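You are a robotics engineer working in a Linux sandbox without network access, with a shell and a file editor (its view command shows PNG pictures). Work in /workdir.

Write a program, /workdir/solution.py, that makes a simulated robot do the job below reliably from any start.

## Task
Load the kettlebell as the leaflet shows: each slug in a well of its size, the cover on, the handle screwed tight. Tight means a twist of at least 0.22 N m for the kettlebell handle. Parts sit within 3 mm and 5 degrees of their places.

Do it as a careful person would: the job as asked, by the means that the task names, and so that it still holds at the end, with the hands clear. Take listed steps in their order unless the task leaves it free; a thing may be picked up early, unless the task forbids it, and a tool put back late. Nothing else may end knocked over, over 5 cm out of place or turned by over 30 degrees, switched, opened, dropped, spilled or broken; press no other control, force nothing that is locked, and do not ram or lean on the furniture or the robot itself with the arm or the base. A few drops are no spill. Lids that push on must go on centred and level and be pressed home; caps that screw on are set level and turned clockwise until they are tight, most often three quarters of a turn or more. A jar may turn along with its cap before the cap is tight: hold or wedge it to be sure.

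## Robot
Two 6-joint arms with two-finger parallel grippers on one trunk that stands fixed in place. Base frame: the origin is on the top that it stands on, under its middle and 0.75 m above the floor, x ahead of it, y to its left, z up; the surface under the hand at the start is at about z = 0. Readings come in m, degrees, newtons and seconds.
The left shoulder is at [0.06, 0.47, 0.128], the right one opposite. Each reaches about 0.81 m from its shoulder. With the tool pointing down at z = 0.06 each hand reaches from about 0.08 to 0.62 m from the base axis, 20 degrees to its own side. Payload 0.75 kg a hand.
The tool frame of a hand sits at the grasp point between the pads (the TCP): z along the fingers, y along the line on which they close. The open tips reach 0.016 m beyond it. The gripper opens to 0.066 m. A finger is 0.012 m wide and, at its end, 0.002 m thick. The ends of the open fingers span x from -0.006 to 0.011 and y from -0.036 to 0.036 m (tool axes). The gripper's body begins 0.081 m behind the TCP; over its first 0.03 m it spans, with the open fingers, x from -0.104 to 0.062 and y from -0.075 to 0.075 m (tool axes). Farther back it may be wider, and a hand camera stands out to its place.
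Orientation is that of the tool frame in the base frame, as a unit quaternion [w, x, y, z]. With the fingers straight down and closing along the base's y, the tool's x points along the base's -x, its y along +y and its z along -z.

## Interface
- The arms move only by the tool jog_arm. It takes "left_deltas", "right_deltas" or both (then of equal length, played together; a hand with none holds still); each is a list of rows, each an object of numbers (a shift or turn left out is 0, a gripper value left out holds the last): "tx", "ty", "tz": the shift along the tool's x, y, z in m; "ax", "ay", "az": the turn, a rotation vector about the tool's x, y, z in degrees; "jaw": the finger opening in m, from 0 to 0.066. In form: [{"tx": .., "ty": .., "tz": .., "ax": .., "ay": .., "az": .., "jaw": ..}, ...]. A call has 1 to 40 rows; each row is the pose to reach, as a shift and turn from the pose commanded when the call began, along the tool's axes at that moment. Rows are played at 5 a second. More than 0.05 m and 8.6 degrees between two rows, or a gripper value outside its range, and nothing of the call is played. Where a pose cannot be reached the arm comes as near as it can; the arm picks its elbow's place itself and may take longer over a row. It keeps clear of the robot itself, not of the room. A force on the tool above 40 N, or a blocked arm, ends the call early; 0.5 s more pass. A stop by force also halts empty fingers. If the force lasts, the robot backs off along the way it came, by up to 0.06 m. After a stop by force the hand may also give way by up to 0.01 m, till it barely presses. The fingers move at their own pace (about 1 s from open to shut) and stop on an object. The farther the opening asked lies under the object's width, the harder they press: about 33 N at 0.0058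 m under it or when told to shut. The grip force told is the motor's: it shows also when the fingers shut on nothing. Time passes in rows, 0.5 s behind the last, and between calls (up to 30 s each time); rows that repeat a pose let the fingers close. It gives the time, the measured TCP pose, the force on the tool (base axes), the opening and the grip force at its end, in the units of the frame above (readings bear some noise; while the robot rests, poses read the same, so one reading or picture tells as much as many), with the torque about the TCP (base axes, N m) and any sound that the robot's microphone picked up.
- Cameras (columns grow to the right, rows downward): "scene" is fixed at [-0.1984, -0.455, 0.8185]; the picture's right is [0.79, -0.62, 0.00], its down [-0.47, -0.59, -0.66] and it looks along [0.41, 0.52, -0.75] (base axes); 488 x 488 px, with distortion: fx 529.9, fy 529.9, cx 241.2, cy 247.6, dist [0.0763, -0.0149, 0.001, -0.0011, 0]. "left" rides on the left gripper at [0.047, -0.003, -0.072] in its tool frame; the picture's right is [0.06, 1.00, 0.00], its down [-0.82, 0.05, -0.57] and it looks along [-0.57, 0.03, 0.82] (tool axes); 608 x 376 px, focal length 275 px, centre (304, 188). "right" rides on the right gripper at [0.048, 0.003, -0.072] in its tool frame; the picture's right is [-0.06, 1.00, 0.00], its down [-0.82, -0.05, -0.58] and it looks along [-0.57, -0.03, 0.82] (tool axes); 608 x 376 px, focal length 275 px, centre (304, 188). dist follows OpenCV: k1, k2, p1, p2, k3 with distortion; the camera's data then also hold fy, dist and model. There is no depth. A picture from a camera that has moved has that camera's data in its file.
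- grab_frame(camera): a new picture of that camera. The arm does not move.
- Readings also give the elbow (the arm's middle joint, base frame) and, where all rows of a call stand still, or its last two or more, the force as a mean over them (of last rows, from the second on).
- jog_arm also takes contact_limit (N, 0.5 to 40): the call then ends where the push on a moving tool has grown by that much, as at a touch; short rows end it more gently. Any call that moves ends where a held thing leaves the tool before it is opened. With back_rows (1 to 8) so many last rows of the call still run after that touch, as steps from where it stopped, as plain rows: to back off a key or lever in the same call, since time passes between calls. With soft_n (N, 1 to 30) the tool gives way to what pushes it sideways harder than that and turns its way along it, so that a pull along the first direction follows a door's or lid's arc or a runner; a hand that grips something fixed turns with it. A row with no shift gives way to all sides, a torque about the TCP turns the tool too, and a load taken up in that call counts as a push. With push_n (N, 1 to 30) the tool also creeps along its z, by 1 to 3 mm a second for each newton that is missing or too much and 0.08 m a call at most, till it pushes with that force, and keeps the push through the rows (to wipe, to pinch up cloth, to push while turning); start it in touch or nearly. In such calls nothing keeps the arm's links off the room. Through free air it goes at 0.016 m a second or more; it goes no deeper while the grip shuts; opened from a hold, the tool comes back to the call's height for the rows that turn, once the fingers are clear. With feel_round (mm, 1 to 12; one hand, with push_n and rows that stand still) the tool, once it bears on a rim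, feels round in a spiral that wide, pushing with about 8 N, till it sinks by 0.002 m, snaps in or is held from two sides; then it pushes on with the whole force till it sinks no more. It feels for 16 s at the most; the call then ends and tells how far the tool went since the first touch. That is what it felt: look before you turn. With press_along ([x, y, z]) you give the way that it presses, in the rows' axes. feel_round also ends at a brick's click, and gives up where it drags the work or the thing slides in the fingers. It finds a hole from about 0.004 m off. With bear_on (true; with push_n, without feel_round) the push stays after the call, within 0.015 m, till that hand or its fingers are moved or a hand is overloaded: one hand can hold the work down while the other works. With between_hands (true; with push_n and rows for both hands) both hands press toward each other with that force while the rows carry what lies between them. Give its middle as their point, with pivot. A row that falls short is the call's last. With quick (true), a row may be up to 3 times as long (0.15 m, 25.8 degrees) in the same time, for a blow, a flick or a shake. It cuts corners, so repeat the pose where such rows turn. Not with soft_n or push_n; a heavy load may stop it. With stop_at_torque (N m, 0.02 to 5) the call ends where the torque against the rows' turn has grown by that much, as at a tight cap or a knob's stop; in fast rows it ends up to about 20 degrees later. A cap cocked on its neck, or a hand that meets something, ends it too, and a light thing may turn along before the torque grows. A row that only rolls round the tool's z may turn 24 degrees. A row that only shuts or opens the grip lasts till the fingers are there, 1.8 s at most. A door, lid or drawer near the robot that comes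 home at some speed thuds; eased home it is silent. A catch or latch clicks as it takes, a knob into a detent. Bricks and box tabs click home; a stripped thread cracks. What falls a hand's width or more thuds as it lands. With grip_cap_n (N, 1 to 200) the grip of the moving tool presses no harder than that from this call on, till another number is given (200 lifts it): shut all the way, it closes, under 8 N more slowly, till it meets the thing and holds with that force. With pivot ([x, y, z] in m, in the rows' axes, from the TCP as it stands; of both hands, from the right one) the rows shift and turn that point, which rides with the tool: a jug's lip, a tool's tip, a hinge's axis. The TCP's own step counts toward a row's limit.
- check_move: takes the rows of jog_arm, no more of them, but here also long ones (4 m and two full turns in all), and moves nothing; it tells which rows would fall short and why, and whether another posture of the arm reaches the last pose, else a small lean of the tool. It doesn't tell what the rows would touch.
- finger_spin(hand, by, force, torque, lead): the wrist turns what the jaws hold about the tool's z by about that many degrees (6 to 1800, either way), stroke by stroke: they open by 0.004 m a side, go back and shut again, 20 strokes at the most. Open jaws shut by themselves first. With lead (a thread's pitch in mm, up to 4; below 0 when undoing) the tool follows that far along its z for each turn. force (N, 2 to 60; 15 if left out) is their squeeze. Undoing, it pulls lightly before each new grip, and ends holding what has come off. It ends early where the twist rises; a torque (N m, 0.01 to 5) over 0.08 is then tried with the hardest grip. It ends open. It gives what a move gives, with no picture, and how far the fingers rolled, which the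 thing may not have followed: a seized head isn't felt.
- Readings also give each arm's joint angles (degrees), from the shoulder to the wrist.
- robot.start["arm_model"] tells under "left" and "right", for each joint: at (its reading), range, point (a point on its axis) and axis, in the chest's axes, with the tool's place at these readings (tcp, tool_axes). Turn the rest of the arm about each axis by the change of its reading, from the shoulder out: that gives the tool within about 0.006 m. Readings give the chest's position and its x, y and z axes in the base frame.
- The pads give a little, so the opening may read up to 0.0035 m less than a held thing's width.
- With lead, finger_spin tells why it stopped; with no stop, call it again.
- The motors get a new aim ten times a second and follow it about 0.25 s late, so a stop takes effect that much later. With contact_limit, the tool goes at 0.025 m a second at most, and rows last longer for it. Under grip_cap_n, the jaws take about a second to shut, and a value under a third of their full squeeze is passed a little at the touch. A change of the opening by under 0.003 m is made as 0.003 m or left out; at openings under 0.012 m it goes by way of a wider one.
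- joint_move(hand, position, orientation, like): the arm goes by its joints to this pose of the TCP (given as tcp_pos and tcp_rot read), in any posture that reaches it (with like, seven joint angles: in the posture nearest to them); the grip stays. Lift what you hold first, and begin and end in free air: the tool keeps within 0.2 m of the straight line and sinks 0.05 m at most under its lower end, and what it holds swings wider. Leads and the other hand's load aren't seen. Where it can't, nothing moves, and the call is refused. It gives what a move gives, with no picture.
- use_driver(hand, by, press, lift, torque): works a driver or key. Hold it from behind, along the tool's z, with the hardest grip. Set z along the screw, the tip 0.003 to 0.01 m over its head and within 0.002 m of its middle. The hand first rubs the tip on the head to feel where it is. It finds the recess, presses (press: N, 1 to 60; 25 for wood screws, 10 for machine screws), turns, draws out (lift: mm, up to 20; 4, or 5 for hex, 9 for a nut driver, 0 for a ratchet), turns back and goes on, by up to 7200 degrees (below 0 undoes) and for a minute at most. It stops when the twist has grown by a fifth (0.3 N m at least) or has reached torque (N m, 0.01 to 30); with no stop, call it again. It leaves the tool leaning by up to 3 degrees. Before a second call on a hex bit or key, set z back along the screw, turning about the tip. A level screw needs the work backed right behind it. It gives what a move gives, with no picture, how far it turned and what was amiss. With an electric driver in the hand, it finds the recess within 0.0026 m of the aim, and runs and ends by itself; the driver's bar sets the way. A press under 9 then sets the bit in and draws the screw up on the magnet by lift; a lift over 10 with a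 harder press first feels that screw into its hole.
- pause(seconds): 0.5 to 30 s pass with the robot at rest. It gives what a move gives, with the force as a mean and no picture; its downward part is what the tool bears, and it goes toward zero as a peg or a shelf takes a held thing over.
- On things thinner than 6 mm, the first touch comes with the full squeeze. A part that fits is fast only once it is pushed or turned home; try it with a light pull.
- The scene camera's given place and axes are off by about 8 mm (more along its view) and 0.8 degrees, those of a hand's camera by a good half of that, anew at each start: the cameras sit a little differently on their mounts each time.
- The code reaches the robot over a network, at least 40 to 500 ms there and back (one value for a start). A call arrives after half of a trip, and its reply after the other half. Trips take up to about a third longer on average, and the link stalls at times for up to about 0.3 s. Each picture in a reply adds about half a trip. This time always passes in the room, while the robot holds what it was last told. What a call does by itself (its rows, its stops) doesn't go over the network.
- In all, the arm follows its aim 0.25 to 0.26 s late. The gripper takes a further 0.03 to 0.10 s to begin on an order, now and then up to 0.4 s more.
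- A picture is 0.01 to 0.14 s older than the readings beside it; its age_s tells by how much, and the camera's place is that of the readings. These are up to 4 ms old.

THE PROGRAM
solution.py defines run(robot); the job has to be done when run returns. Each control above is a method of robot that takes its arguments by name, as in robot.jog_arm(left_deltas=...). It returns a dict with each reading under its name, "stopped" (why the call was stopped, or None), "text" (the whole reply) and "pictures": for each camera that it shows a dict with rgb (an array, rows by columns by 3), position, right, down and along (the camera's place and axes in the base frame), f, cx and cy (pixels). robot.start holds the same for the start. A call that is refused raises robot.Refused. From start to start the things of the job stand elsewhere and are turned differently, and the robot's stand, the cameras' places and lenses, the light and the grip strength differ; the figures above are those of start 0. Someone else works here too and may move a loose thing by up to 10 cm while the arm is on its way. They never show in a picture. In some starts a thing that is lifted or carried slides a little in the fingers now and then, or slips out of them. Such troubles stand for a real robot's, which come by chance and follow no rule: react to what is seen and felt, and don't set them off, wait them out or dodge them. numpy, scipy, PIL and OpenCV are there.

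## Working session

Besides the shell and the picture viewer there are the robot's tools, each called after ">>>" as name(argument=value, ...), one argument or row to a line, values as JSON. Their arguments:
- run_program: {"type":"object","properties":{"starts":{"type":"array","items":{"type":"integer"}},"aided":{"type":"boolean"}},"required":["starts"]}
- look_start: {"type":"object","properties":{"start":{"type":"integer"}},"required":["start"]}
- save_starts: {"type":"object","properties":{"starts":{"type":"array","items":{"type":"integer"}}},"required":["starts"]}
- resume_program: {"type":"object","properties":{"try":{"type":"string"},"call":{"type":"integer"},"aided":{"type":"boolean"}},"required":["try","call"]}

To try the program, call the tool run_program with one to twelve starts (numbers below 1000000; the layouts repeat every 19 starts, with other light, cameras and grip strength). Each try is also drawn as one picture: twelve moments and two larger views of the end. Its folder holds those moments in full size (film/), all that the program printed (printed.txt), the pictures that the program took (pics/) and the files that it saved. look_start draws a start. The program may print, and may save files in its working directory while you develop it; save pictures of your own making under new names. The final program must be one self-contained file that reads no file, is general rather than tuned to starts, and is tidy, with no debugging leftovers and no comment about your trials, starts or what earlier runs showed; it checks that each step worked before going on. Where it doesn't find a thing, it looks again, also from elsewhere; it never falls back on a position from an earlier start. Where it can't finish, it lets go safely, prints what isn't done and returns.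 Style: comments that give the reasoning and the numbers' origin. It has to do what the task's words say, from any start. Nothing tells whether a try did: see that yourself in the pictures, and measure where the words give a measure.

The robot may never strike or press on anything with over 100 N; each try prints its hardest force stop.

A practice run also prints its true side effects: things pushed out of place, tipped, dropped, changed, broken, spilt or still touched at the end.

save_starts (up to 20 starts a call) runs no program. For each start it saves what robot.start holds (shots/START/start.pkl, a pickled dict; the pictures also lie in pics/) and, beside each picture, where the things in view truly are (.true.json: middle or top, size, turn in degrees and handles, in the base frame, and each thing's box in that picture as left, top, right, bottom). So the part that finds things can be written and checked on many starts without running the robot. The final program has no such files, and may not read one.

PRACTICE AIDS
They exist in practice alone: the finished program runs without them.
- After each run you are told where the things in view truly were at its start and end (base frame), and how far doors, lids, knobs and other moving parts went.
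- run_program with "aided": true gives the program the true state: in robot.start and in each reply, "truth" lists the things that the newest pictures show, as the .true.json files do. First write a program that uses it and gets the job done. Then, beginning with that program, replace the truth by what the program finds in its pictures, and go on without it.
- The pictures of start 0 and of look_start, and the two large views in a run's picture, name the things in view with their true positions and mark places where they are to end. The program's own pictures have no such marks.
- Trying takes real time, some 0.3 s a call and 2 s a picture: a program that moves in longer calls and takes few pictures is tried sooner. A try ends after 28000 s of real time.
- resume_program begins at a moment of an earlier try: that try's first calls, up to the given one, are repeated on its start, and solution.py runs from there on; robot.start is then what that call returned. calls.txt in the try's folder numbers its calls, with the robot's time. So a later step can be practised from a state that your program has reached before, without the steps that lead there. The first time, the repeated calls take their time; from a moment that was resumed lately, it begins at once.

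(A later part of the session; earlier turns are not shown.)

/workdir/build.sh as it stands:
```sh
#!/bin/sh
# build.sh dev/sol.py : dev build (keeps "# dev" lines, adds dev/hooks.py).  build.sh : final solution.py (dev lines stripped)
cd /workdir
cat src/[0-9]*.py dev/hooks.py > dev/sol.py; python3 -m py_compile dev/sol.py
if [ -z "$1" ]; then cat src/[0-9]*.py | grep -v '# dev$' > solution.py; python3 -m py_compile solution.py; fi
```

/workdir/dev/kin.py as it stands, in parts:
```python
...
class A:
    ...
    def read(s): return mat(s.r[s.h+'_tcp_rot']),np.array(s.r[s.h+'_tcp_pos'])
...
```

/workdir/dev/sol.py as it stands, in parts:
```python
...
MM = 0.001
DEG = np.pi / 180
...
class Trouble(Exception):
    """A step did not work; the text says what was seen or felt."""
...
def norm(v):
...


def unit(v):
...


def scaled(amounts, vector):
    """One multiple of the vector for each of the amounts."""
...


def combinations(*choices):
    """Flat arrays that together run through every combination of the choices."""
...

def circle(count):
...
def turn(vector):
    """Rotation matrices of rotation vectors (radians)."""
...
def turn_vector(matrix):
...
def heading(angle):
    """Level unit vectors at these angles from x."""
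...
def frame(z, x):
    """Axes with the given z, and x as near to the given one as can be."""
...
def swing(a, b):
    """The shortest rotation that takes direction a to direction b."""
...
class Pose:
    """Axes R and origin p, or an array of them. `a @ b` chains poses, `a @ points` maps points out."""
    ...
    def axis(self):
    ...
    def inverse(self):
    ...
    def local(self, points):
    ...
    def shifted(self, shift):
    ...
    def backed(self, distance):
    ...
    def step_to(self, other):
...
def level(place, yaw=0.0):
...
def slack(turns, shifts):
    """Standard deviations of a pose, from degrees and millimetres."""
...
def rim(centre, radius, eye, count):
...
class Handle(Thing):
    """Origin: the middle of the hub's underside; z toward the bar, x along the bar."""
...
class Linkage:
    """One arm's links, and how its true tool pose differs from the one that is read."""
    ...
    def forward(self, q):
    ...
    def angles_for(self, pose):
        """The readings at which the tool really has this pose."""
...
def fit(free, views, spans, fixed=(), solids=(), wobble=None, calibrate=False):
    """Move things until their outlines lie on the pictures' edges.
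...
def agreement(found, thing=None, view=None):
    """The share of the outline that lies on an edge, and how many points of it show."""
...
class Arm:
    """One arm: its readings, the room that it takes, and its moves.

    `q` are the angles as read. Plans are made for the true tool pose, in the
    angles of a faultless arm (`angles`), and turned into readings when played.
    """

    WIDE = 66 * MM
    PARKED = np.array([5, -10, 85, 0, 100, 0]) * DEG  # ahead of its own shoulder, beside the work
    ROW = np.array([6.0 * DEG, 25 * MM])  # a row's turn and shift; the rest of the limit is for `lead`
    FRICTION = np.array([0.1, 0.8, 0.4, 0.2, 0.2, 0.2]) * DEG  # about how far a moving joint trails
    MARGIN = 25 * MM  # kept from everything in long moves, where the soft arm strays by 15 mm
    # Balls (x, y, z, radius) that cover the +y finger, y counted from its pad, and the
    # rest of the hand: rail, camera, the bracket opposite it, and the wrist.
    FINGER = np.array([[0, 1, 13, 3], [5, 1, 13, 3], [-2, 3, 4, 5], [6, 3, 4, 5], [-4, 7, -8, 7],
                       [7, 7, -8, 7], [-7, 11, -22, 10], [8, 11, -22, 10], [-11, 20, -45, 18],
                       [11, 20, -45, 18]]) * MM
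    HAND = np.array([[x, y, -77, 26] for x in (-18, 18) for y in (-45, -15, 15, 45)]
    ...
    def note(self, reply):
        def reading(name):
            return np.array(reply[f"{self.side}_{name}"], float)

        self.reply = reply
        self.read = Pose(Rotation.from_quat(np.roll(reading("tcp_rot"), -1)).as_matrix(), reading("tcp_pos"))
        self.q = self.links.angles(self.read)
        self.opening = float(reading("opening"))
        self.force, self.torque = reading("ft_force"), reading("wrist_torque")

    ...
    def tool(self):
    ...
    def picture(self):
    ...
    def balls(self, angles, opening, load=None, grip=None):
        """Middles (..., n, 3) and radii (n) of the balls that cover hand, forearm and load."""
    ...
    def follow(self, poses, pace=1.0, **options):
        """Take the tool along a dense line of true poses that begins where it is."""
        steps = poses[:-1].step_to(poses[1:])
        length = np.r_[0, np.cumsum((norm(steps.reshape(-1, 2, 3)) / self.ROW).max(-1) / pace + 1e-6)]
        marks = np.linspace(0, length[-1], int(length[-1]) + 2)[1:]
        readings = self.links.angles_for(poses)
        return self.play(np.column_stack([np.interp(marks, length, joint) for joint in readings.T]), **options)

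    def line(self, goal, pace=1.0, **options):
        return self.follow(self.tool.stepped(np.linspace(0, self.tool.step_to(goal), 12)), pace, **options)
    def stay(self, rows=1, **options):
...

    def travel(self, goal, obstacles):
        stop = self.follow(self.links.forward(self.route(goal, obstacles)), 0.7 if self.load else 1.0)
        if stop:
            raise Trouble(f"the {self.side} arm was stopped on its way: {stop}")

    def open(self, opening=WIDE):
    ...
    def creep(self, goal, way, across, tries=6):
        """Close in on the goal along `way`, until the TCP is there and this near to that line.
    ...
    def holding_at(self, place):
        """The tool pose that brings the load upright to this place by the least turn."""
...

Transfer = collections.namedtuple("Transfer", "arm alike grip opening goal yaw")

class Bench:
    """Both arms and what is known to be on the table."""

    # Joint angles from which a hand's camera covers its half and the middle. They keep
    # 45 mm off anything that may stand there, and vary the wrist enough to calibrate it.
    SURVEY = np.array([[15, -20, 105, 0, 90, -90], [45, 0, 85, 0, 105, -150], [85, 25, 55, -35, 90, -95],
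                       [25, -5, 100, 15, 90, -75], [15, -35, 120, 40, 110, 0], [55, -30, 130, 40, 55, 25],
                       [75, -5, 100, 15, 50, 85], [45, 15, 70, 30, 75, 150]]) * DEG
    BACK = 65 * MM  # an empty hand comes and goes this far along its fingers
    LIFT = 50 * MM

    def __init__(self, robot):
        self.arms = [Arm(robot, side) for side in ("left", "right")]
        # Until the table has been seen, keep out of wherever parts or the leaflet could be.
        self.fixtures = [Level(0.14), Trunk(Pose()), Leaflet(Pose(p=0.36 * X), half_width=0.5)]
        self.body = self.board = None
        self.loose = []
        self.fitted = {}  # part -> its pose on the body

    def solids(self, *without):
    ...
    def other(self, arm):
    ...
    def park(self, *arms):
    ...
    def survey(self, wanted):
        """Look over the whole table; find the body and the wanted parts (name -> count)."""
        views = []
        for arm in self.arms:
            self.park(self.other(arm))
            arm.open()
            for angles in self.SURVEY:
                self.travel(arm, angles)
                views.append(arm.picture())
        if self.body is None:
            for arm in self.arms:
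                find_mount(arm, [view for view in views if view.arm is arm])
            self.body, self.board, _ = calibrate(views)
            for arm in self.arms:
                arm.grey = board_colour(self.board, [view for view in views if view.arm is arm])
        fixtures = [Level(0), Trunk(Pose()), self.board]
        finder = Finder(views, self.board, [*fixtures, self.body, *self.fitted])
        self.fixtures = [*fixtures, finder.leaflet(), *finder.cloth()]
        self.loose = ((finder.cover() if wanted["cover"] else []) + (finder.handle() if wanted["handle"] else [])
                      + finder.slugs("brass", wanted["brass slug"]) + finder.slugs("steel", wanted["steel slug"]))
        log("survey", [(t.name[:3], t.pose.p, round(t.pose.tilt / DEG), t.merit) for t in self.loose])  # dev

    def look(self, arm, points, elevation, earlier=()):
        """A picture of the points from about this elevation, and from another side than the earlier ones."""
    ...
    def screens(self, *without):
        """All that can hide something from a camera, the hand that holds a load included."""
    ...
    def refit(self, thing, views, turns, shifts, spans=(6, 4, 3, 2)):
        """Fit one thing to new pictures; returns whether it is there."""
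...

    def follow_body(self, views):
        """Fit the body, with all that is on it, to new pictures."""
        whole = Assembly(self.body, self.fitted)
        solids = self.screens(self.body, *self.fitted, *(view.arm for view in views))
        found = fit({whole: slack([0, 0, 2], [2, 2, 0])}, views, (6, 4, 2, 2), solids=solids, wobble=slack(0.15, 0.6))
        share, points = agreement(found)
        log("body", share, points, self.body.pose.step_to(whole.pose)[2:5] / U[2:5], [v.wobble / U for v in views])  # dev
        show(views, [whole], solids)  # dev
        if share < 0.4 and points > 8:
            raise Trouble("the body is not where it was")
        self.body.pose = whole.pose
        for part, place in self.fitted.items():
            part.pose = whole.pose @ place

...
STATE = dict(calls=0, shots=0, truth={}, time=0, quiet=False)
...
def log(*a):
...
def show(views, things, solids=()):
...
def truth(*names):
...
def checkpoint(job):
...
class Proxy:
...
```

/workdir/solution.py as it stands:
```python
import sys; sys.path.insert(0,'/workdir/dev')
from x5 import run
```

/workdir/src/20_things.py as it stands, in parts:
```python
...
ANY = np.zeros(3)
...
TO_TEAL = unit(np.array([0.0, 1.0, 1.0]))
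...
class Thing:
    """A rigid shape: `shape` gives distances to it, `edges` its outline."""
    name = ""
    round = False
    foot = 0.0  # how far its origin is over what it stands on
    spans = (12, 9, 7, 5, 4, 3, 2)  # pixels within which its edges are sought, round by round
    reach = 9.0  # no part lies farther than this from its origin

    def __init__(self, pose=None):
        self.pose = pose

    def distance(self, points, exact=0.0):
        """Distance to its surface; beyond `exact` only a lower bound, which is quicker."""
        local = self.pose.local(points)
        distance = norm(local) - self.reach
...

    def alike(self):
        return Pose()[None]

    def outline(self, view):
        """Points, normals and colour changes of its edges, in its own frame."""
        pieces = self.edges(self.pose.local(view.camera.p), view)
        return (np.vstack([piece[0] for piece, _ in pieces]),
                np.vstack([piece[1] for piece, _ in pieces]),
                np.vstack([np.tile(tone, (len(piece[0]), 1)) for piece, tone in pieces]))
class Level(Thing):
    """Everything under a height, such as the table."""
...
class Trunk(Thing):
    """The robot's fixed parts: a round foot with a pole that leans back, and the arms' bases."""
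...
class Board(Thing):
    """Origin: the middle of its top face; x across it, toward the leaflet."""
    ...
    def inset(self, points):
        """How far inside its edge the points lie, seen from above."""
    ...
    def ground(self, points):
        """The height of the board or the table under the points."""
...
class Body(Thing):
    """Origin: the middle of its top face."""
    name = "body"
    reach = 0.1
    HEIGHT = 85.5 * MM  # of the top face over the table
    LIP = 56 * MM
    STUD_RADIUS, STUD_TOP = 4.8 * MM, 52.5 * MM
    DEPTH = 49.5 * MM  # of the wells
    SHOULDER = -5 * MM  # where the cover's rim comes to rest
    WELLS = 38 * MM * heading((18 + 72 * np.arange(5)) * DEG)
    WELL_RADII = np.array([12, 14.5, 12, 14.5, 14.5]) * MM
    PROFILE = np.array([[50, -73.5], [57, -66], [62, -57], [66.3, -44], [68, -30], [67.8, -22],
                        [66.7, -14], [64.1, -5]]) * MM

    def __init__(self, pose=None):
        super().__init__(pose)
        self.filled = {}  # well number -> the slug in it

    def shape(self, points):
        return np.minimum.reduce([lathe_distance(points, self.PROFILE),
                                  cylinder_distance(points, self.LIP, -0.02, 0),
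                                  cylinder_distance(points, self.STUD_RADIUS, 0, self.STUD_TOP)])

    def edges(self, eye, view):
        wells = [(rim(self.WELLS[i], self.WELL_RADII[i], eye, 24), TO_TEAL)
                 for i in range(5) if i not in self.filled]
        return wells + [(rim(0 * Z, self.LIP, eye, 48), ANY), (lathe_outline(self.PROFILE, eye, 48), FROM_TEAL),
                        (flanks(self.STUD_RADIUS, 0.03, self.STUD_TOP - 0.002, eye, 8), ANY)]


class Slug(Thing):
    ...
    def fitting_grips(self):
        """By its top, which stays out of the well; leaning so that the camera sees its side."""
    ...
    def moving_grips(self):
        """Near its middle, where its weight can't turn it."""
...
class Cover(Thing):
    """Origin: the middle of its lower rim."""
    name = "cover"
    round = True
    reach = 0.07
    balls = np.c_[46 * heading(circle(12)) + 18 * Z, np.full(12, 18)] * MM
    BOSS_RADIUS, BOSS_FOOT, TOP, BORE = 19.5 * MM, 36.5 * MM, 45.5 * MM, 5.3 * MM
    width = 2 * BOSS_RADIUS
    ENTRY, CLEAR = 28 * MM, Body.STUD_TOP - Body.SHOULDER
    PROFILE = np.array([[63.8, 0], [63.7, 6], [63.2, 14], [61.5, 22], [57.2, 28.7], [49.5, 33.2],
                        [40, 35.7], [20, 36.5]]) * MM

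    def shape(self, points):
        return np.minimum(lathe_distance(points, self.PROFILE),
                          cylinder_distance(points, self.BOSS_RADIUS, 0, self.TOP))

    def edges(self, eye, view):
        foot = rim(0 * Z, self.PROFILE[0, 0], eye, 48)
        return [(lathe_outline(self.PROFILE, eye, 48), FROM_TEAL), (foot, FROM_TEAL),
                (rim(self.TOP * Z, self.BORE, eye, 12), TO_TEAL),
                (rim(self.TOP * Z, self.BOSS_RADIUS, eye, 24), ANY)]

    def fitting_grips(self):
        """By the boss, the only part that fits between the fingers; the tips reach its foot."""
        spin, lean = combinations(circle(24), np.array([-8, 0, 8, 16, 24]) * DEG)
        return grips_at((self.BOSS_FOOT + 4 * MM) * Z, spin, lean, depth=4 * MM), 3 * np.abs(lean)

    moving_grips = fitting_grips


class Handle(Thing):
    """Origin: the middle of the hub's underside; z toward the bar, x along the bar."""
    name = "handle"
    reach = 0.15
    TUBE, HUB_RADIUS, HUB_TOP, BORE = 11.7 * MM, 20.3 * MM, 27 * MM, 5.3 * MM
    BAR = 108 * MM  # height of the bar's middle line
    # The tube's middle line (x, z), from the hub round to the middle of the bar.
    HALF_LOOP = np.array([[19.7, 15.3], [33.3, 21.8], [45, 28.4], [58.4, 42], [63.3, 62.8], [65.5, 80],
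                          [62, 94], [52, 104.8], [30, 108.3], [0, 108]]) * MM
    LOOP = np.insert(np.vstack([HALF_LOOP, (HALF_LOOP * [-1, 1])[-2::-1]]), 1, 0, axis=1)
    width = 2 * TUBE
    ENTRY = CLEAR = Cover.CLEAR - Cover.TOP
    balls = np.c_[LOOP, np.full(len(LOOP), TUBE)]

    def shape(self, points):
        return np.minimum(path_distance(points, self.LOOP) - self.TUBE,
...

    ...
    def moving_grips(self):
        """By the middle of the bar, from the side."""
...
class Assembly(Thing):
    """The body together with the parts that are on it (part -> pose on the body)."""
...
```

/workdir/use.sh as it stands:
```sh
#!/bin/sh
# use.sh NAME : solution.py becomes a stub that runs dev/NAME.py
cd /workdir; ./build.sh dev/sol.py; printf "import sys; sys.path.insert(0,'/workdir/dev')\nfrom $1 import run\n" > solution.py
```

```bash
cd /workdir && python3 - <<'EOF'
def sub(path, a, b, count=1):
    s=open(path).read(); assert a in s, (path,a); open(path,'w').write(s.replace(a,b,count))
T='src/20_things.py'
sub(T,"LIP = 56 * MM","LIP = 55.7 * MM")
sub(T,"(rim(0 * Z, self.LIP, eye, 48), ANY)","(rim(-0.35 * MM * Z, self.LIP, eye, 48), ANY)")
sub(T,"""[[50, -73.5], [57, -66], [62, -57], [66.3, -44], [68, -30], [67.8, -22],
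                        [66.7, -14], [64.1, -5]]""","""[[49.8, -73.5], [56.8, -66], [62.1, -57], [66.2, -44], [67.6, -30], [67.1, -22],
                        [66.1, -14], [63.9, -5]]""")
sub(T,"36.5 * MM, 45.5 * MM, 5.3 * MM","36.5 * MM, 45.3 * MM, 5.3 * MM")
sub(T,"""[[63.8, 0], [63.7, 6], [63.2, 14], [61.5, 22], [57.2, 28.7], [49.5, 33.2],
                        [40, 35.7], [20, 36.5]]""","""[[63.7, 0], [63.5, 6], [63.1, 14], [61.5, 22], [57.2, 28.7], [49.5, 33],
                        [40, 35.2], [20, 36.5]]""")
sub(T,"11.7 * MM, 20.3 * MM, 27 * MM","11.55 * MM, 20.4 * MM, 27 * MM")
sub(T,"[33.3, 21.8], [45, 28.4], [58.4, 42], [63.3, 62.8]","[33, 22.3], [45.1, 28.3], [59.1, 41.6], [63, 62.8]")
sub(T,"    reach = 9.0  #","    TWIST = 0.0  # how far it is turned on its seat before the hand lets go\n    reach = 9.0  #")
sub(T,"    ENTRY = CLEAR = Cover.CLEAR - Cover.TOP\n","    ENTRY = CLEAR = Cover.CLEAR - Cover.TOP\n    TWIST = 45 * DEG\n")
A='src/60_arm.py'
sub(A,"ROW = np.array([6.0 * DEG","ROW = np.array([5.5 * DEG")
sub(A,"""        readings = self.links.angles_for(poses)
""","""        readings = self.links.angles_for(poses)
        if np.abs(np.diff(readings, axis=0)).max() > 45 * DEG:
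            raise Trouble(f"the {self.side} wrist would have to flip")
""")
sub(A,"""    def travel(self, goal""","""    def roll(self, angle, step=23 * DEG, **options):
        \"\"\"Turn the last joint alone, clockwise as seen from the wrist.\"\"\"
        angles = np.linspace(0, angle, int(abs(angle) / step) + 2)[1:]
        return self.play(self.q + scaled(angles * self.links.sense, np.eye(6)[5]), **options)

    def travel(self, goal""")
sub(A,"""        self.reply = reply
""","""        self.reply = reply
""")
B='src/70_bench.py'
s=open(B).read()
s=s.replace('"arm alike grip opening goal yaw"','"cost part arm alike grip opening goal yaw"')
i=s.index("    def follow_body(")
s=s[:i]+'''    def follow_body(self, views, turns=2, spans=(8, 6, 4, 2, 2)):
        """Fit the body, with all that is on it, to new pictures; the board's edges steady them."""
        whole = Assembly(self.body, self.fitted)
        solids = self.screens(self.body, *self.fitted, *(view.arm for view in views))
        found = fit({whole: slack([0, 0, turns], [2, 2, 0])}, views, spans, fixed=[self.board], solids=solids,
                    wobble=slack(0.2, 1))
        share, points = agreement(found, whole)
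        log("body", share, points, self.body.pose.step_to(whole.pose)[2] / DEG, (whole.pose.p - self.body.pose.p)[:2] / MM, [v.wobble / U for v in views])  # dev
        show(views, [whole], solids)  # dev
        if share < 0.4:
            raise Trouble("the body is not where it was")
        self.place_body(whole.pose)

    def place_body(self, pose):
        self.body.pose = pose
        for part, place in self.fitted.items():
            part.pose = pose @ place

    # ---- planning

    def plan(self, part, grips, costs, goals, goal_costs, hover, twist=0.0):
        """The cheapest hand, grip, goal and turn about the upright for taking the part to a goal."""
        obstacles = self.solids(part)
        yaws = circle(24)
        best, least = None, np.inf
        for arm, alike in itertools.product(self.arms, part.alike()):
            openings = np.minimum(part.width + np.array([30, 18, 9]) * MM, Arm.WIDE)
            picks = part.pose @ alike @ grips
            by_opening = [self.awkwardness(arm, picks, self.LIFT, opening, obstacles) + 0.3 * k ** 2
                          for k, opening in enumerate(openings)]
            pick_costs = costs + np.min(by_opening, axis=0)
            for g in np.argsort(pick_costs):
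                if pick_costs[g] + goal_costs.min() >= least - 0.1:
                    break
                puts = goals[:, None] @ level(0 * Z, yaws) @ grips[g]
                way = np.abs(arm.links.angles(puts) - arm.links.angles(picks[g])).sum(-1)
                total = pick_costs[g] + goal_costs[:, None] + 0.1 * way
                hopeful = total < least
                total[hopeful] += self.awkwardness(arm, puts[hopeful], hover, part.width + self.PLAY, obstacles, twist)
                if total.min() < least:
                    least = total.min()
                    goal, yaw = np.unravel_index(total.argmin(), total.shape)
                    opening = openings[np.argmin(by_opening, axis=0)[g]]
                    best = Transfer(least, part, arm, alike, grips[g], opening, goal, yaws[yaw])
        if best: log("plan", part.name, part.pose.p, least, best.arm.side, "lean", 180 - best.grip.tilt / DEG, best[5:], best.arm.links.angles(part.pose @ best.alike @ best.grip) / DEG)  # dev
        return best

    def awkwardness(self, arm, tools, rise, opening, obstacles, twist=0.0):
        """A cost for each tool pose, from how near it, its approach and its lift come to limits and things."""
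        turned = Pose(turn(-twist * Z) @ tools.R, tools.p)
        stations = [tools, turned.backed(0.02), turned.backed(self.BACK), tools.shifted(rise / 2 * Z), tools.shifted(rise * Z)]
        angles = np.stack([arm.links.angles(station) for station in stations], -2)
        room = arm.links.room(angles).min(-1)
        usable = (room > 0) & (np.ptp(angles, axis=-2).max(-1) < 60 * DEG + twist)
        cost = np.full(room.shape, np.inf)
        if usable.any():
            gaps = arm.gaps(angles[usable], obstacles, opening, bulk=6 * MM).min(-2)
            tight = (np.maximum(1 - gaps / (8 * MM), 0) ** 2).sum(-1)
            cost[usable] = np.where(gaps.min(-1) > 0, 1.5 * tight + np.maximum(1 - room[usable] / (15 * DEG), 0) ** 2, np.inf)
        return cost

    def free_spots(self, part):
        """Poses at which the part can stand by itself, and a cost for how crowded each is."""
        x, y = combinations(np.arange(-0.2, 0.11, 0.025), np.arange(-0.35, 0.36, 0.025))
        places = self.board.pose @ np.c_[x, y, 0 * x]
        places[:, 2] = self.board.ground(places)
        others = [thing for thing in self.solids(part, self.board) if not isinstance(thing, Level)]
        room = np.min([thing.distance(places + 0.03 * Z, exact=0.2) for thing in others], axis=0) - part.girth
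        flat = (np.abs(self.board.inset(places)) > 0.029) & (norm(places - self.board.pose @ Board.PEG) > 0.04)
        costs = 20 * np.maximum(0.08 - room, 0) + 2 * norm(places - part.pose.p) + (places[:, 2] == 0)
        best = [i for i in np.argsort(costs) if flat[i] and room[i] > 0.03 and places[i, 0] > 0.08][:60]
        return Pose(p=places[best] + part.foot * Z), costs[best]

    # ---- picking and putting

    def pick(self, transfer):
        arm, part = transfer.arm, transfer.part
        part.pose = part.pose @ transfer.alike
        self.park(self.other(arm))
        self.travel(arm, arm.links.angles((part.pose @ transfer.grip).backed(self.BACK)))
        arm.open()
        # It may have been moved while the arm was on its way.
        if not self.refit(part, [arm.picture()], 1, 1):
            raise Trouble(f"the {part.name} is not where it was")
        target = part.pose @ transfer.grip
        arm.open(transfer.opening)
        arm.creep(target, target.axis, 1.5 * MM)
        arm.stay(jaw=0)
        log("shut", arm.opening / MM, arm.reply[arm.side + "_gripper_force"], target.step_to(arm.tool) / U)  # dev
        if abs(arm.opening - part.width) > 6 * MM:
            raise Trouble(f"the fingers missed the {part.name}")
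        arm.load, arm.grip, arm.source = part, arm.tool.inverse() @ part.pose, target
        arm.line(target.shifted(self.LIFT * Z), 0.25)
        log("lifted", arm.opening / MM, arm.force, arm.reply["stopped"])  # dev
        self.measure(arm, [arm.picture()])

    def measure(self, arm, views):
        """See how the load really lies in the hand."""
        if arm.opening < arm.load.width - 8 * MM:
            raise Trouble(f"the {arm.load.name} slipped out of the fingers")
        if not self.refit(arm.load, views, 4, 3, (14, 10, 6, 4, 3, 2)):
            raise Trouble(f"the {arm.load.name} has shifted in the fingers")
        log("  grip change", (arm.tool.inverse() @ arm.load.pose).p / MM - arm.grip.p / MM, turn_vector(swing(arm.grip.axis, arm.load.pose.axis @ arm.tool.R)) / DEG)  # dev
        arm.grip = arm.tool.inverse() @ arm.load.pose

    def put_down(self, arm, tool):
        """Lower the load to where it rests with the tool at this pose, and let go."""
        arm.creep(tool.shifted(4 * MM * Z), -Z, 3 * MM)
        arm.line(tool.shifted(-5 * MM * Z), 0.15)
        log("put", (arm.tool.p - tool.p) / MM, arm.load.pose.tilt / DEG, arm.force)  # dev
        self.release(arm)

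    def release(self, arm):
        arm.stay(2, jaw=arm.opening + self.PLAY)
        arm.load = None
        arm.line(arm.tool.backed(self.BACK), 0.3)
        arm.open()
'''
s=s.replace("    LIFT = 50 * MM\n","    LIFT = 50 * MM\n    PLAY = 14 * MM  # how far the fingers open to let go\n")
open(B,'w').write(s)
sub(T,"    def alike(self):\n        return Pose()[None]\n","""    def alike(self):
        return Pose()[None]

    @property
    def girth(self):
        \"\"\"How far a part reaches out from its upright axis.\"\"\"
        return (norm(self.balls[:, :2]) + self.balls[:, 3]).max()
""")
EOF
cat > src/80_job.py <<'EOF'


# ---------------------------------------------------------------- the job

class Job(Bench):
    PARTS = ["steel slug"] * 3 + ["brass slug"] * 2 + ["cover", "handle"]  # in the leaflet's order
    HOVER = 25 * MM

    def missing(self):
        return collections.Counter(self.PARTS) - collections.Counter(part.name for part in self.fitted)

    def seats(self, part):
        """The free places on the body where the part belongs."""
        if isinstance(part, Slug):
            return np.array([well + (part.HALF - Body.DEPTH) * Z for well, radius in self.body.open_wells()
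                             if 0 < radius - part.radius < 1.5 * MM])
        return scaled([Body.SHOULDER + Cover.TOP * isinstance(part, Handle)], Z)

    def plan_fitting(self, part):
        seats = self.body.pose @ Pose(p=self.seats(part) + 10 * MM * Z)
        return self.plan(part, *part.fitting_grips(), seats, np.zeros(len(seats)), part.CLEAR + self.HOVER - 10 * MM, part.TWIST)

    def advance(self):
        """Fit the next part, or bring one into a place from which that can be done."""
        checkpoint(self)  # dev
        name = next(iter(self.missing()))
        parts = [part for part in self.loose if part.name == name]
        if not parts:
            raise Trouble(f"no {name} was found")
        transfers = list(filter(None, (self.plan_fitting(part) for part in parts if part.pose.tilt < 30 * DEG)))
        if transfers:
            return self.fit_part(min(transfers, key=lambda transfer: transfer.cost))
        for part in parts:
            if self.stand_up(part):
                return None
        raise Trouble(f"the {name} can't be reached")

    def stand_up(self, part):
        """Stand the part on a free spot from which it can be fitted; returns whether there is a way."""
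        spots, costs = self.free_spots(part)
        before = part.pose
        for _ in range(6):
            transfer = self.plan(part, *part.moving_grips(), spots, costs, self.LIFT)
            if not transfer:
                return False
            part.pose = after = spots[transfer.goal] @ level(0 * Z, transfer.yaw)
            onward, part.pose = self.plan_fitting(part), before
            if onward:
                break
            costs[norm(spots.p - after.p) < 0.06] = np.inf
        else:
            return False
        arm = transfer.arm
        self.pick(transfer)
        self.travel(arm, arm.links.angles((after @ transfer.grip).shifted(self.LIFT * Z)))
        self.measure(arm, [arm.picture()])
        self.put_down(arm, arm.holding_at(after.p))
        part.pose = Pose(swing(part.pose.axis, Z) @ part.pose.R, np.r_[part.pose.p[:2], after.p[2]])
        if not self.refit(part, [arm.picture()], np.array([0.5, 0.5, 4]), np.array([3, 3, 0.5]), (14, 10, 6, 4, 2)):
            raise Trouble(f"the {part.name} did not stay standing")
        truth(part.name)  # dev
        return True

    def side_views(self, arm, place, count):
        """Pictures of this place on the body, low enough to show the gap under a part."""
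        points = self.body.pose @ (place + 0.07 * heading(circle(8)))
        views = []
        for _ in range(count):
            views.append(self.look(arm, points, 20 * DEG, views))
        return views

    def fit_part(self, transfer):
        arm, part = transfer.arm, transfer.part
        seat = self.seats(part)[transfer.goal]
        watcher = arm if isinstance(part, Slug) else self.other(arm)

        def over(height):
            return arm.holding_at(self.body.pose @ (seat + height * Z))

        def offset():
            return self.body.pose.local(part.pose.p) - seat

        self.pick(transfer)
        arrival = self.body.pose @ level(seat + (part.CLEAR + self.HOVER) * Z, transfer.yaw)
        self.travel(arm, arm.links.angles(arrival @ transfer.grip))
        for _ in range(6):
            arm.line(over(part.ENTRY + 18 * MM), 0.3)
            # Cover and handle hide their seats from the camera of the hand that holds them.
            views = [arm.picture()] if watcher is arm else self.side_views(watcher, seat + 0.01 * Z, 2)
            self.follow_body(views)
            self.measure(arm, views)
            truth(part.name, "body")  # dev
            arm.creep(over(part.ENTRY + 3 * MM), -Z, 0.7 * MM)
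            # The arm is so soft that it presses with under 10 N if the part catches on the rim.
            arm.line(over(part.ENTRY - 11 * MM), 0.1)
            log("in", offset() / MM - part.ENTRY / MM * Z, arm.force)  # dev
            if offset()[2] < part.ENTRY - 4 * MM:
                break
        else:
            raise Trouble(f"the {part.name} would not go in")
        if part.TWIST:
            hub = Pose(p=part.pose.p)
            arm.follow(hub @ level(scaled(np.linspace(0, -2 * MM, 12), Z), np.linspace(0, -part.TWIST, 12)) @ hub.inverse() @ arm.tool, 0.7)
        else:
            for height in (part.ENTRY / 3, 0, -3 * MM):
                arm.line(over(height), 0.15)
                log("down", offset() / MM, arm.force)  # dev
                if offset()[2] < (6 if watcher is arm else 1) * MM:
                    break
        log("home", offset() / MM, arm.force)  # dev
        self.release(arm)
        self.loose.remove(part)
        self.fitted[part] = Pose(frame(Z, part.pose.R[:, 0] @ self.body.pose.R), seat + (6 * MM * Z if part.TWIST else 0))
        self.body.filled.append(seat)
        self.place_body(self.body.pose)
        views = [watcher.picture()]
        self.follow_body(views)
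        seen = copy.copy(part)
        fit({seen: seen.play(2, np.array([1, 1, 5]))}, views, (8, 5, 3, 2), solids=self.screens(part, watcher))
        log("seated", part.pose.step_to(seen.pose) / U)  # dev
        truth(part.name, "body")  # dev
        self.park(self.other(arm))
EOF
python3 - <<'EOF'
def sub(path, a, b, count=1):
    s=open(path).read(); assert a in s, (path,a); open(path,'w').write(s.replace(a,b,count))
T='/workdir/src/20_things.py'
sub(T,"""        self.filled = {}  # well number -> the slug in it
""","""        self.filled = []  # the seats that are taken

    def open_wells(self):
        return [(well, radius) for well, radius in zip(self.WELLS, self.WELL_RADII)
                if not any(norm(seat[:2] - well[:2]) < radius for seat in self.filled)]
""")
sub(T,"""        wells = [(rim(self.WELLS[i], self.WELL_RADII[i], eye, 24), TO_TEAL)
                 for i in range(5) if i not in self.filled]
""","""        wells = [(rim(well, radius, eye, 24), TO_TEAL) for well, radius in self.open_wells()]
""")
EOF
./build.sh dev/sol.py; cat > dev/dry.py <<'EOF'
"""kinematic dry run of the planning on saved surveys / true layouts"""
from off import *
import sol,traceback
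def play(self,readings,jaw=None,**o):
    Q=np.vstack([self.q,readings]); s=self.links.forward(Q[:-1]).step_to(self.links.forward(Q[1:])); STATE['calls']+=1; STATE['time']+=0.2*len(readings)+0.7
    if norm(s[:,:2]).max()>6.5*DEG or norm(s[:,3:]).max()>0.036: print('   big row',norm(s[:,:3]).max()/DEG,norm(s[:,3:]).max())
    if self.links.room(readings).min()<-8*DEG: print('   beyond limit',readings[self.links.room(readings).argmin()]/DEG,traceback.extract_stack()[-4].name)
    self.q=readings[-1]; self.reply=dict(self.reply,stopped=None)
    if jaw is not None: self.opening=min(max(jaw,self.want),0.066)
    if self.load: self.load.pose=self.tool@self.grip
Arm.play=play
class FV:
    def __init__(s,a): s.arm=a; s.camera=a.tool@a.mount
Arm.picture=lambda a:FV(a)
Bench.refit=lambda *a,**k:True; Bench.follow_body=lambda *a,**k:None; sol.fit=lambda *a,**k:[]
pick=Bench.pick
def p2(s,t): t.arm.want=t.part.width; s.trace.append(f"{t.part.name[:2]}{t.arm.side[0].upper()}{180-t.grip.tilt/DEG:.0f}:{t.cost:.1f}"); pick(s,t)
Bench.pick=p2
def job_of(r):
    arms,views,T,body,board=survey(r); found,lf,cl=pickle.load(open(f'/workdir/runs/{r}/found.pkl','rb'))
    J=Job(FakeRobot); J.body,J.board,J.loose=body,board,found; J.fixtures=[Level(0),Trunk(Pose()),board,lf,*cl]; J.trace=[]
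    for a in J.arms: a.q=Arm.PARKED.copy()
    return J
if __name__=='__main__':
  for r in sys.argv[1:]:
    J=job_of(r); t0=time.time(); STATE['calls']=STATE['time']=0
    try:
        while J.missing(): J.advance()
        J.park()
    except Trouble as e: J.trace.append('TROUBLE '+str(e)+' '+'>'.join(f.name for f in traceback.extract_tb(e.__traceback__)[2:]))
    print(r[4:],*J.trace,STATE['calls'],round(STATE['time']),round(time.time()-t0),flush=True)
EOF
dev/par.sh dry.py
```

```text
start20 stL10:0.1 stL20:0.2 stL60:2.5 stL10:0.3 brL10:0.2 brL10:0.4 coR0:0.3 haR90:3.6 haR13:0.8 155 325 7
start23 stL20:0.2 stL20:0.3 stL50:0.9 stL10:0.3 brR10:0.2 TROUBLE the brass slug can't be reached  84 158 3
start24 stL20:0.1 stL20:0.3 TROUBLE the steel slug can't be reached  34 59 1
start26 stL20:0.2 stL20:0.3 stL60:1.3 stL20:0.8 brL20:0.2 brL50:1.4 brR40:0.8 coR0:0.5 haR80:2.0 haR17:0.9 170 351 7
start30 stR10:0.2 stL10:0.2 stR10:0.2 brR20:0.2 brL50:1.5 brL20:0.3 coR8:0.7 TROUBLE the handle can't be reached  123 254 10
start31 stR20:0.3 stR20:0.3 TROUBLE the steel slug can't be reached  34 59 2
start32 stL10:0.2 stL20:0.2 stR60:3.2 stR20:0.2 brL10:0.2 brL60:1.3 brL10:0.4 coR0:0.3 haR13:0.8 157 332 7
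start33 stL10:0.2 stR20:0.2 stL10:0.3 brL10:0.3 brL70:1.3 brL10:0.3 coR0:0.3 TROUBLE the handle can't be reached  122 248 6
start34 stL10:0.2 stL10:0.3 stL10:0.3 brL70:1.4 brL10:0.2 brL60:1.3 brL10:0.3 coR0:0.2 haR12:0.6 155 317 7
start37 stL10:0.1 stR10:0.2 stR20:0.2 brL20:0.2 brR20:0.3 coR0:0.2 haR94:3.6 haR6:0.5 142 295 5
start16 stL20:0.2 stL20:0.2 stL20:0.3 brL10:0.2 brL20:0.2 coR24:1.6 haL30:1.3 126 257 5
start17 stR10:0.1 stL20:0.2 stL20:0.3 brL10:0.3 brR0:0.4 coR0:0.2 haR13:0.7 126 254 5
start9 stR20:0.2 stL10:0.3 stL20:0.3 brL10:0.2 brL10:0.3 coR8:0.8 haR19:0.9 126 271 5
```

```bash
cd /workdir && cat >> src/80_job.py <<'EOF'

    # ---- screwing

    RISE = 45 * MM
    ROLL = Linkage.HIGH[5]

    def fork(self, handle):
        """A hand and its pose astride the bar, as upright as its reach allows, its last joint at zero."""
        bar = handle.pose @ (Handle.BAR * Z)
        arm = min(self.arms, key=lambda arm: norm(arm.links.shoulder - bar))
        back = unit((arm.links.shoulder - bar) * [1, 1, 0])
        for lean in np.arange(0, 25, 2) * DEG:
            pose = Pose(frame(-np.cos(lean) * Z - np.sin(lean) * back, back), bar).backed(-4 * MM)
            if arm.links.room(arm.links.angles(pose.backed(self.RISE))) > 0:
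                return arm, pose
        raise Trouble("the handle is out of reach")
EOF
cat > dev/x6.py <<'EOF'
from sol import *
def screw(J):
    handle=list(J.fitted)[-1]; arm,fork=J.fork(handle); J.park(J.other(arm)); L=arm.links
    J.travel(arm,L.angles(fork.backed(J.RISE))); log('fork',arm.side,180-fork.tilt/DEG)
    for k in range(12):
        checkpoint(J)
        J.follow_body([arm.picture()],15,(30,20,12,8,4,2,2)); truth('handle','body')
        fork=Pose(fork.R,handle.pose@(Handle.BAR*Z)).backed(-4*MM)
        bar=handle.pose.R[:,0]@arm.tool.R; now=L.sense*arm.q[5]
        sq=(now+np.arctan2(bar[1],bar[0])+J.ROLL)%np.pi-J.ROLL; arm.roll(sq-now)
        entry=Pose(frame(fork.axis,arm.tool.R[:,0]),fork.p); arm.creep(entry,entry.axis,2*MM,3)
        stop=arm.roll(J.ROLL-sq,10*DEG,stop_at_torque=0.25); went=L.sense*arm.q[5]-sq
        log('stroke',k,sq/DEG,went/DEG,'tz',arm.torque@arm.read.axis,arm.force,(arm.tool.p-entry.p)/MM,arm.opening/MM)
        J.place_body(J.body.pose@level(0*Z,-max(went-52*DEG,0)))
        if stop: break
        arm.roll(-50*DEG); arm.line(arm.tool.backed(J.RISE),0.5)
    checkpoint(J)
    for k in range(8):
        arm.picture(); truth('handle','body'); log('j6',L.sense*arm.q[5]/DEG,'tz',arm.torque@arm.read.axis,arm.force)
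        if L.sense*arm.q[5]>165*DEG: break
        arm.roll(6*DEG,2*DEG)
def run(robot):
    J=Job(Proxy(robot)); J.survey(J.missing())
    while J.missing(): J.advance()
    checkpoint(J); screw(J)
EOF
./use.sh x6
```

```text
(no output)
```

>>> run_program(
  starts=[17,20,34],
  aided=true,
)

```text
start 17: the program ran to its end; ended at 586 s after 286 calls; force stops 0; side effects: bell handle is still touched; picture: runs/012_start17/film.png
truly, at the start (base frame, m): kettlebell body middle [0.246, -0.015, 0.075], turned -94.0 degrees; thick steel slug middle [0.17, 0.18, 0.046], turned -120.0 degrees; thin brass slug middle [0.256, 0.235, 0.046], turned -81.0 degrees; thick steel slug middle [0.324, 0.156, 0.046], turned -139.0 degrees; thick steel slug middle [0.374, -0.035, 0.046], turned -152.0 degrees; thin brass slug middle [0.407, -0.089, 0.046], turned -172.0 degrees; kettlebell cover middle [0.151, -0.182, 0.035], turned 35.0 degrees; kettlebell handle middle [0.345, -0.187, 0.074], turned -94.0 degrees; kettlebell board middle [0.286, -0.018, 0.011], turned -94.0 degrees; kettlebell leaflet middle [0.557, -0.003, 0.133], turned -98.0 degrees; red gym shorts middle [0.5, 0.458, 0.032], its own corners (two of the hem, then the upper outer ends) [[0.458, 0.471, 0.001], [0.456, 0.347, 0.002], [0.561, 0.334, 0.006], [0.598, 0.46, 0.002]], the middle of its top edge [0.521, 0.381, 0.001], 18% lying open
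truly, at the end (base frame, m): kettlebell body middle [0.244, -0.013, 0.075], turned -126.0 degrees; kettlebell cover middle [0.243, -0.014, 0.103], turned -1.0 degrees; kettlebell handle middle [0.244, -0.013, 0.188], turned -149.0 degrees; kettlebell board middle [0.286, -0.018, 0.011], turned -94.0 degrees; red gym shorts middle [0.5, 0.458, 0.032], its own corners (two of the hem, then the upper outer ends) [[0.458, 0.471, 0.001], [0.456, 0.347, 0.002], [0.561, 0.334, 0.006], [0.598, 0.46, 0.002]], the middle of its top edge [0.521, 0.381, 0.001], 18% lying open; kettlebell leaflet middle [0.557, -0.003, 0.133], turned -98.0 degrees

start 20: the program crashed; ended at 331 s after 191 calls; force stops 0; side effects: bell cover is still touched; picture: runs/012_start20/film.png
truly, at the start (base frame, m): kettlebell body middle [0.223, 0.0, 0.075], turned -96.0 degrees; thick steel slug middle [0.326, 0.295, 0.014], turned 177.0 degrees; thin brass slug middle [0.252, 0.273, 0.034], turned -109.0 degrees; thick steel slug middle [0.258, 0.185, 0.046], turned -118.0 degrees; thick steel slug middle [0.374, 0.049, 0.046], turned -65.0 degrees; thin brass slug middle [0.324, 0.033, 0.046], turned -53.0 degrees; kettlebell cover middle [0.183, -0.249, 0.035], turned 121.0 degrees; kettlebell handle middle [0.341, -0.183, 0.029], turned -117.0 degrees; kettlebell board middle [0.263, -0.004, 0.011], turned -96.0 degrees; kettlebell leaflet middle [0.521, -0.03, 0.133], turned -96.0 degrees; red gym shorts middle [0.467, 0.441, 0.032], its own corners (two of the hem, then the upper outer ends) [[0.425, 0.453, 0.001], [0.424, 0.33, 0.002], [0.529, 0.318, 0.006], [0.565, 0.443, 0.002]], the middle of its top edge [0.488, 0.364, 0.001], 18% lying open
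truly, at the end (base frame, m): kettlebell body middle [0.224, 0.001, 0.075], turned -97.0 degrees; thick steel slug middle [0.191, -0.019, 0.07], turned 53.0 degrees; thick steel slug middle [0.196, 0.027, 0.07], turned -142.0 degrees; thin brass slug middle [0.239, 0.035, 0.07], turned -56.0 degrees; kettlebell cover middle [0.222, 0.003, 0.139], turned 129.0 degrees; kettlebell handle middle [0.342, -0.184, 0.029], turned -117.0 degrees; kettlebell board middle [0.263, -0.004, 0.011], turned -96.0 degrees; kettlebell leaflet middle [0.521, -0.03, 0.133], turned -96.0 degrees
Traceback (most recent call last):
  File "/workdir/dev/x6.py", line 24, in run
    while J.missing(): J.advance()
                       ~~~~~~~~~^^
  File "/workdir/dev/sol.py", line 1574, in advance
    return self.fit_part(min(transfers, key=lambda transfer: transfer.cost))
           ~~~~~~~~~~~~~^^^^^^^^^^^^^^^^^^^^^^^^^^^^^^^^^^^^^^^^^^^^^^^^^^^^
  File "/workdir/dev/sol.py", line 1632, in fit_part
    self.follow_body(views)
    ~~~~~~~~~~~~~~~~^^^^^^^
  File "/workdir/dev/sol.py", line 1436, in follow_body
    raise Trouble("the body is not where it was")
sol.Trouble: the body is not where it was

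start 34: the program ran to its end; ended at 546 s after 320 calls; force stops 0; side effects: bell handle is still touched; picture: runs/012_start34/film.png
truly, at the start (base frame, m): kettlebell body middle [0.191, -0.013, 0.075], turned -93.0 degrees; thick steel slug middle [0.131, 0.15, 0.046], turned -18.0 degrees; thin brass slug middle [0.272, 0.285, 0.011], turned -2.0 degrees; thick steel slug middle [0.29, 0.19, 0.046], turned -21.0 degrees; thick steel slug middle [0.267, 0.138, 0.046], turned -147.0 degrees; thin brass slug middle [0.395, 0.065, 0.031], turned 121.0 degrees; kettlebell cover middle [0.177, -0.244, 0.035], turned 168.0 degrees; kettlebell handle middle [0.292, -0.183, 0.074], turned -93.0 degrees; kettlebell leaflet middle [0.494, -0.029, 0.133], turned -94.0 degrees; kettlebell board middle [0.231, -0.015, 0.011], turned -93.0 degrees; red gym shorts middle [0.411, 0.44, 0.032], its own corners (two of the hem, then the upper outer ends) [[0.369, 0.45, 0.001], [0.374, 0.326, 0.002], [0.48, 0.32, 0.006], [0.509, 0.448, 0.002]], the middle of its top edge [0.437, 0.364, 0.001], 18% lying open
truly, at the end (base frame, m): kettlebell body middle [0.19, -0.011, 0.075], turned -129.0 degrees; kettlebell cover middle [0.189, -0.012, 0.103], turned 143.0 degrees; kettlebell handle middle [0.19, -0.011, 0.188], turned -165.0 degrees; kettlebell board middle [0.231, -0.015, 0.011], turned -93.0 degrees; red gym shorts middle [0.411, 0.44, 0.032], its own corners (two of the hem, then the upper outer ends) [[0.369, 0.45, 0.001], [0.374, 0.326, 0.002], [0.48, 0.32, 0.006], [0.509, 0.448, 0.002]], the middle of its top edge [0.437, 0.364, 0.001], 18% lying open; kettlebell leaflet middle [0.494, -0.029, 0.133], turned -94.0 degrees
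```

```bash
cd /workdir; for r in 17 34; do sed -n '/ fork /,$p' runs/012_start$r/log.txt | grep -v creep | sed 's/\[\[-\?0\.[0-9].*//' | cut -c1-170; done
```

```text
203 fork right 4.00
204 body 0.80 82 -0.70 [1.04 -0.56] 
204    truth [[body [246.0 -15.0 75.0] -94.0 0] [handle [246.0 -15.0 194.0] -94.0 0]]
209 stroke 0 -20.2 188.3 tz -0.007 [3.00 6.50 2.70] [-1.05 1.79 0.16] 66.0
212 body 0.88 112 0.046 [0.082 0.77] 
212    truth [[body [246.0 -15.0 75.0] -94.0 0] [handle [246.0 -15.0 193.0] 130.0 0]]
217 stroke 1 -64.2 232.1 tz -0.046 [-1.20 -2.10 -3.90] [-1.11 -0.19 -0.069] 66.0
220 body 0.88 107 1.14 [-0.012 0.065] 
220    truth [[body [246.0 -15.0 75.0] -94.0 0] [handle [246.0 -15.0 192.0] -49.0 0]]
224 stroke 2 -65.4 233.5 tz -0.030 [1.60 3.70 0.90] [-2.85 1.67 1.85] 66.0
227 body 0.78 107 2.19 [-0.093 -0.29] 
227    truth [[body [246.0 -15.0 75.0] -94.0 0] [handle [246.0 -15.0 192.0] 131.0 0]]
232 stroke 3 -65.6 233.5 tz -0.016 [-1.50 -2.40 -4.10] [-2.23 1.03 -1.11] 66.0
235 body 0.87 111 1.79 [0.11 0.057] 
235    truth [[body [246.0 -15.0 75.0] -94.0 0] [handle [246.0 -15.0 191.0] -48.0 0]]
240 stroke 4 -66.1 233.6 tz -0.055 [3.30 7.70 3.20] [-0.18 -0.15 -0.67] 66.0
243 body 0.87 106 0.60 [0.14 0.23] 
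243    truth [[body [246.0 -15.0 75.0] -94.0 0] [handle [246.0 -15.0 190.0] 131.0 0]]
248 stroke 5 -65.5 233.9 tz -0.070 [0.50 2.40 0.000] [-3.20 0.77 0.35] 66.0
251 body 0.82 112 3.46 [-0.001 0.042] 
251    truth [[body [246.0 -15.0 75.0] -94.0 0] [handle [246.0 -15.0 189.0] -48.0 0]]
255 stroke 6 -66.6 233.9 tz -0.030 [2.00 5.20 1.90] [0.96 -0.18 1.98] 66.0
258 body 0.90 103 -1.93 [0.053 -0.072] 
258    truth [[body [246.0 -15.0 75.0] -94.0 0] [handle [246.0 -15.0 189.0] 128.0 0]]
262 stroke 7 -63.3 231.6 tz -0.022 [3.70 8.20 2.40] [-1.02 1.10 0.71] 66.0
265 body 0.84 107 0.12 [0.25 0.10] 
265    truth [[body [246.0 -15.0 75.0] -94.0 0] [handle [246.0 -15.0 188.0] -51.0 0]]
270    >> stopped in row 14 (right hand): the torque grew by the amount asked; the commanded pose is now the measured one
270 stroke 8 -63.6 110.2 tz -0.004 [-2.60 -4.60 -3.10] [-0.079 -1.94 0.99] 66.0
271    truth [[body [246.0 -15.0 75.0] -94.0 0] [handle [246.0 -15.0 188.0] -112.0 0]]
271 j6 46.7 tz -0.004 [-2.60 -4.60 -3.10]
273    truth [[body [246.0 -15.0 75.0] -94.0 0] [handle [246.0 -15.0 188.0] -112.0 0]]
273 j6 52.0 tz -0.006 [1.30 2.70 1.60]
275    truth [[body [246.0 -15.0 75.0] -94.0 0] [handle [246.0 -15.0 188.0] -113.0 0]]
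275 j6 53.8 tz -1.17 [3.10 1.10 1.90]
277    truth [[body [245.0 -14.0 75.0] -97.0 0] [handle [245.0 -14.0 188.0] -119.0 0]]
277 j6 59.8 tz -1.23 [2.60 3.00 4.60]
279    truth [[body [245.0 -14.0 75.0] -102.0 0] [handle [245.0 -14.0 188.0] -124.0 0]]
279 j6 65.1 tz -1.39 [2.10 2.50 8.30]
281    truth [[body [244.0 -14.0 75.0] -109.0 0] [handle [244.0 -14.0 188.0] -131.0 0]]
281 j6 72.8 tz -0.95 [-2.20 -7.90 -6.40]
283    truth [[body [244.0 -13.0 75.0] -114.0 0] [handle [244.0 -13.0 188.0] -136.0 0]]
283 j6 77.6 tz -1.18 [-0.10 -0.50 -0.80]
285    truth [[body [244.0 -13.0 75.0] -120.0 0] [handle [244.0 -13.0 188.0] -143.0 0]]
285 j6 84.1 tz -1.00 [-0.20 -1.50 -3.40]
237 fork right 2.00
238 body 0.84 56 0.71 [0.54 -1.82] 
238    truth [[body [192.0 -14.0 75.0] -95.0 0] [handle [192.0 -14.0 194.0] -110.0 0]]
242 stroke 0 2.07 165.9 tz -0.064 [1.10 2.50 -0.30] [1.13 1.22 1.10] 66.0
245 body 0.74 58 -0.53 [-0.014 0.74] 
245    truth [[body [192.0 -14.0 75.0] -95.0 0] [handle [192.0 -14.0 193.0] 137.0 0]]
250 stroke 1 -63.6 231.9 tz -0.10 [2.20 7.80 2.90] [-0.71 0.98 0.96] 66.0
253 body 0.84 61 1.29 [-0.027 -0.047] 
253    truth [[body [192.0 -14.0 75.0] -95.0 0] [handle [192.0 -14.0 192.0] -42.0 0]]
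258 stroke 2 -64.7 232.7 tz -0.038 [-0.60 -1.90 -4.30] [0.62 -0.89 0.45] 66.0
261 body 0.90 58 1.95 [-0.23 0.034] 
261    truth [[body [192.0 -14.0 75.0] -95.0 0] [handle [192.0 -14.0 192.0] 139.0 0]]
265 stroke 3 -66.3 234.3 tz -0.081 [2.80 9.80 3.10] [-1.46 0.52 0.43] 66.0
268 body 0.87 60 2.89 [0.067 -0.14] 
268    truth [[body [192.0 -14.0 75.0] -95.0 0] [handle [192.0 -14.0 191.0] -40.0 0]]
272 stroke 4 -66.6 234.3 tz -0.062 [0.70 3.90 1.10] [0.90 -0.30 0.42] 66.0
275 body 0.86 58 1.34 [-0.030 0.077] 
275    truth [[body [192.0 -14.0 75.0] -95.0 0] [handle [192.0 -14.0 190.0] 139.0 0]]
280 stroke 5 -65.9 234.1 tz -0.066 [2.20 8.30 2.40] [-2.24 0.59 0.14] 66.0
283 body 0.86 64 3.10 [0.11 0.078] 
283    truth [[body [192.0 -14.0 75.0] -95.0 0] [handle [192.0 -14.0 189.0] -40.0 0]]
288 stroke 6 -66.6 235.0 tz -0.026 [0.000 0.70 -1.90] [-0.39 -1.07 0.78] 66.0
291 body 0.86 58 2.93 [-0.16 0.050] 
291    truth [[body [192.0 -14.0 75.0] -95.0 0] [handle [192.0 -14.0 189.0] 140.0 0]]
296 stroke 7 -66.8 235.0 tz -0.059 [2.10 4.10 1.60] [-1.36 -0.54 -0.080] 66.0
299 body 0.83 59 3.60 [0.086 0.037] 
299    truth [[body [192.0 -14.0 75.0] -95.0 0] [handle [192.0 -14.0 188.0] -39.0 0]]
304    >> stopped in row 17 (right hand): the torque grew by the amount asked; the commanded pose is now the measured one
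304 stroke 8 -67.2 138.5 tz 0.000 [-0.90 -2.40 -1.10] [1.84 -1.90 1.31] 65.9
305    truth [[body [192.0 -14.0 75.0] -95.0 0] [handle [192.0 -14.0 188.0] -128.0 0]]
305 j6 71.3 tz 0.000 [-0.90 -2.40 -1.10]
307    truth [[body [192.0 -14.0 75.0] -95.0 0] [handle [192.0 -14.0 188.0] -128.0 0]]
307 j6 77.1 tz -0.035 [1.20 3.80 2.30]
309    truth [[body [192.0 -14.0 75.0] -96.0 0] [handle [192.0 -14.0 188.0] -129.0 0]]
309 j6 78.2 tz -1.24 [1.20 -3.70 0.30]
311    truth [[body [191.0 -13.0 75.0] -102.0 0] [handle [191.0 -13.0 188.0] -137.0 0]]
311 j6 86.3 tz -0.75 [-1.40 -6.90 -7.20]
313    truth [[body [190.0 -13.0 75.0] -106.0 0] [handle [190.0 -13.0 188.0] -141.0 0]]
313 j6 90.7 tz -1.12 [1.10 0.60 0.40]
315    truth [[body [190.0 -13.0 75.0] -111.0 0] [handle [190.0 -13.0 188.0] -147.0 0]]
315 j6 96.1 tz -1.30 [2.00 3.70 9.20]
317    truth [[body [190.0 -12.0 75.0] -118.0 0] [handle [190.0 -12.0 188.0] -154.0 0]]
317 j6 103.5 tz -0.98 [-0.80 -1.60 -1.90]
319    truth [[body [189.0 -12.0 75.0] -124.0 0] [handle [189.0 -12.0 188.0] -160.0 0]]
319 j6 109.4 tz -0.69 [1.30 -0.80 2.00]
```

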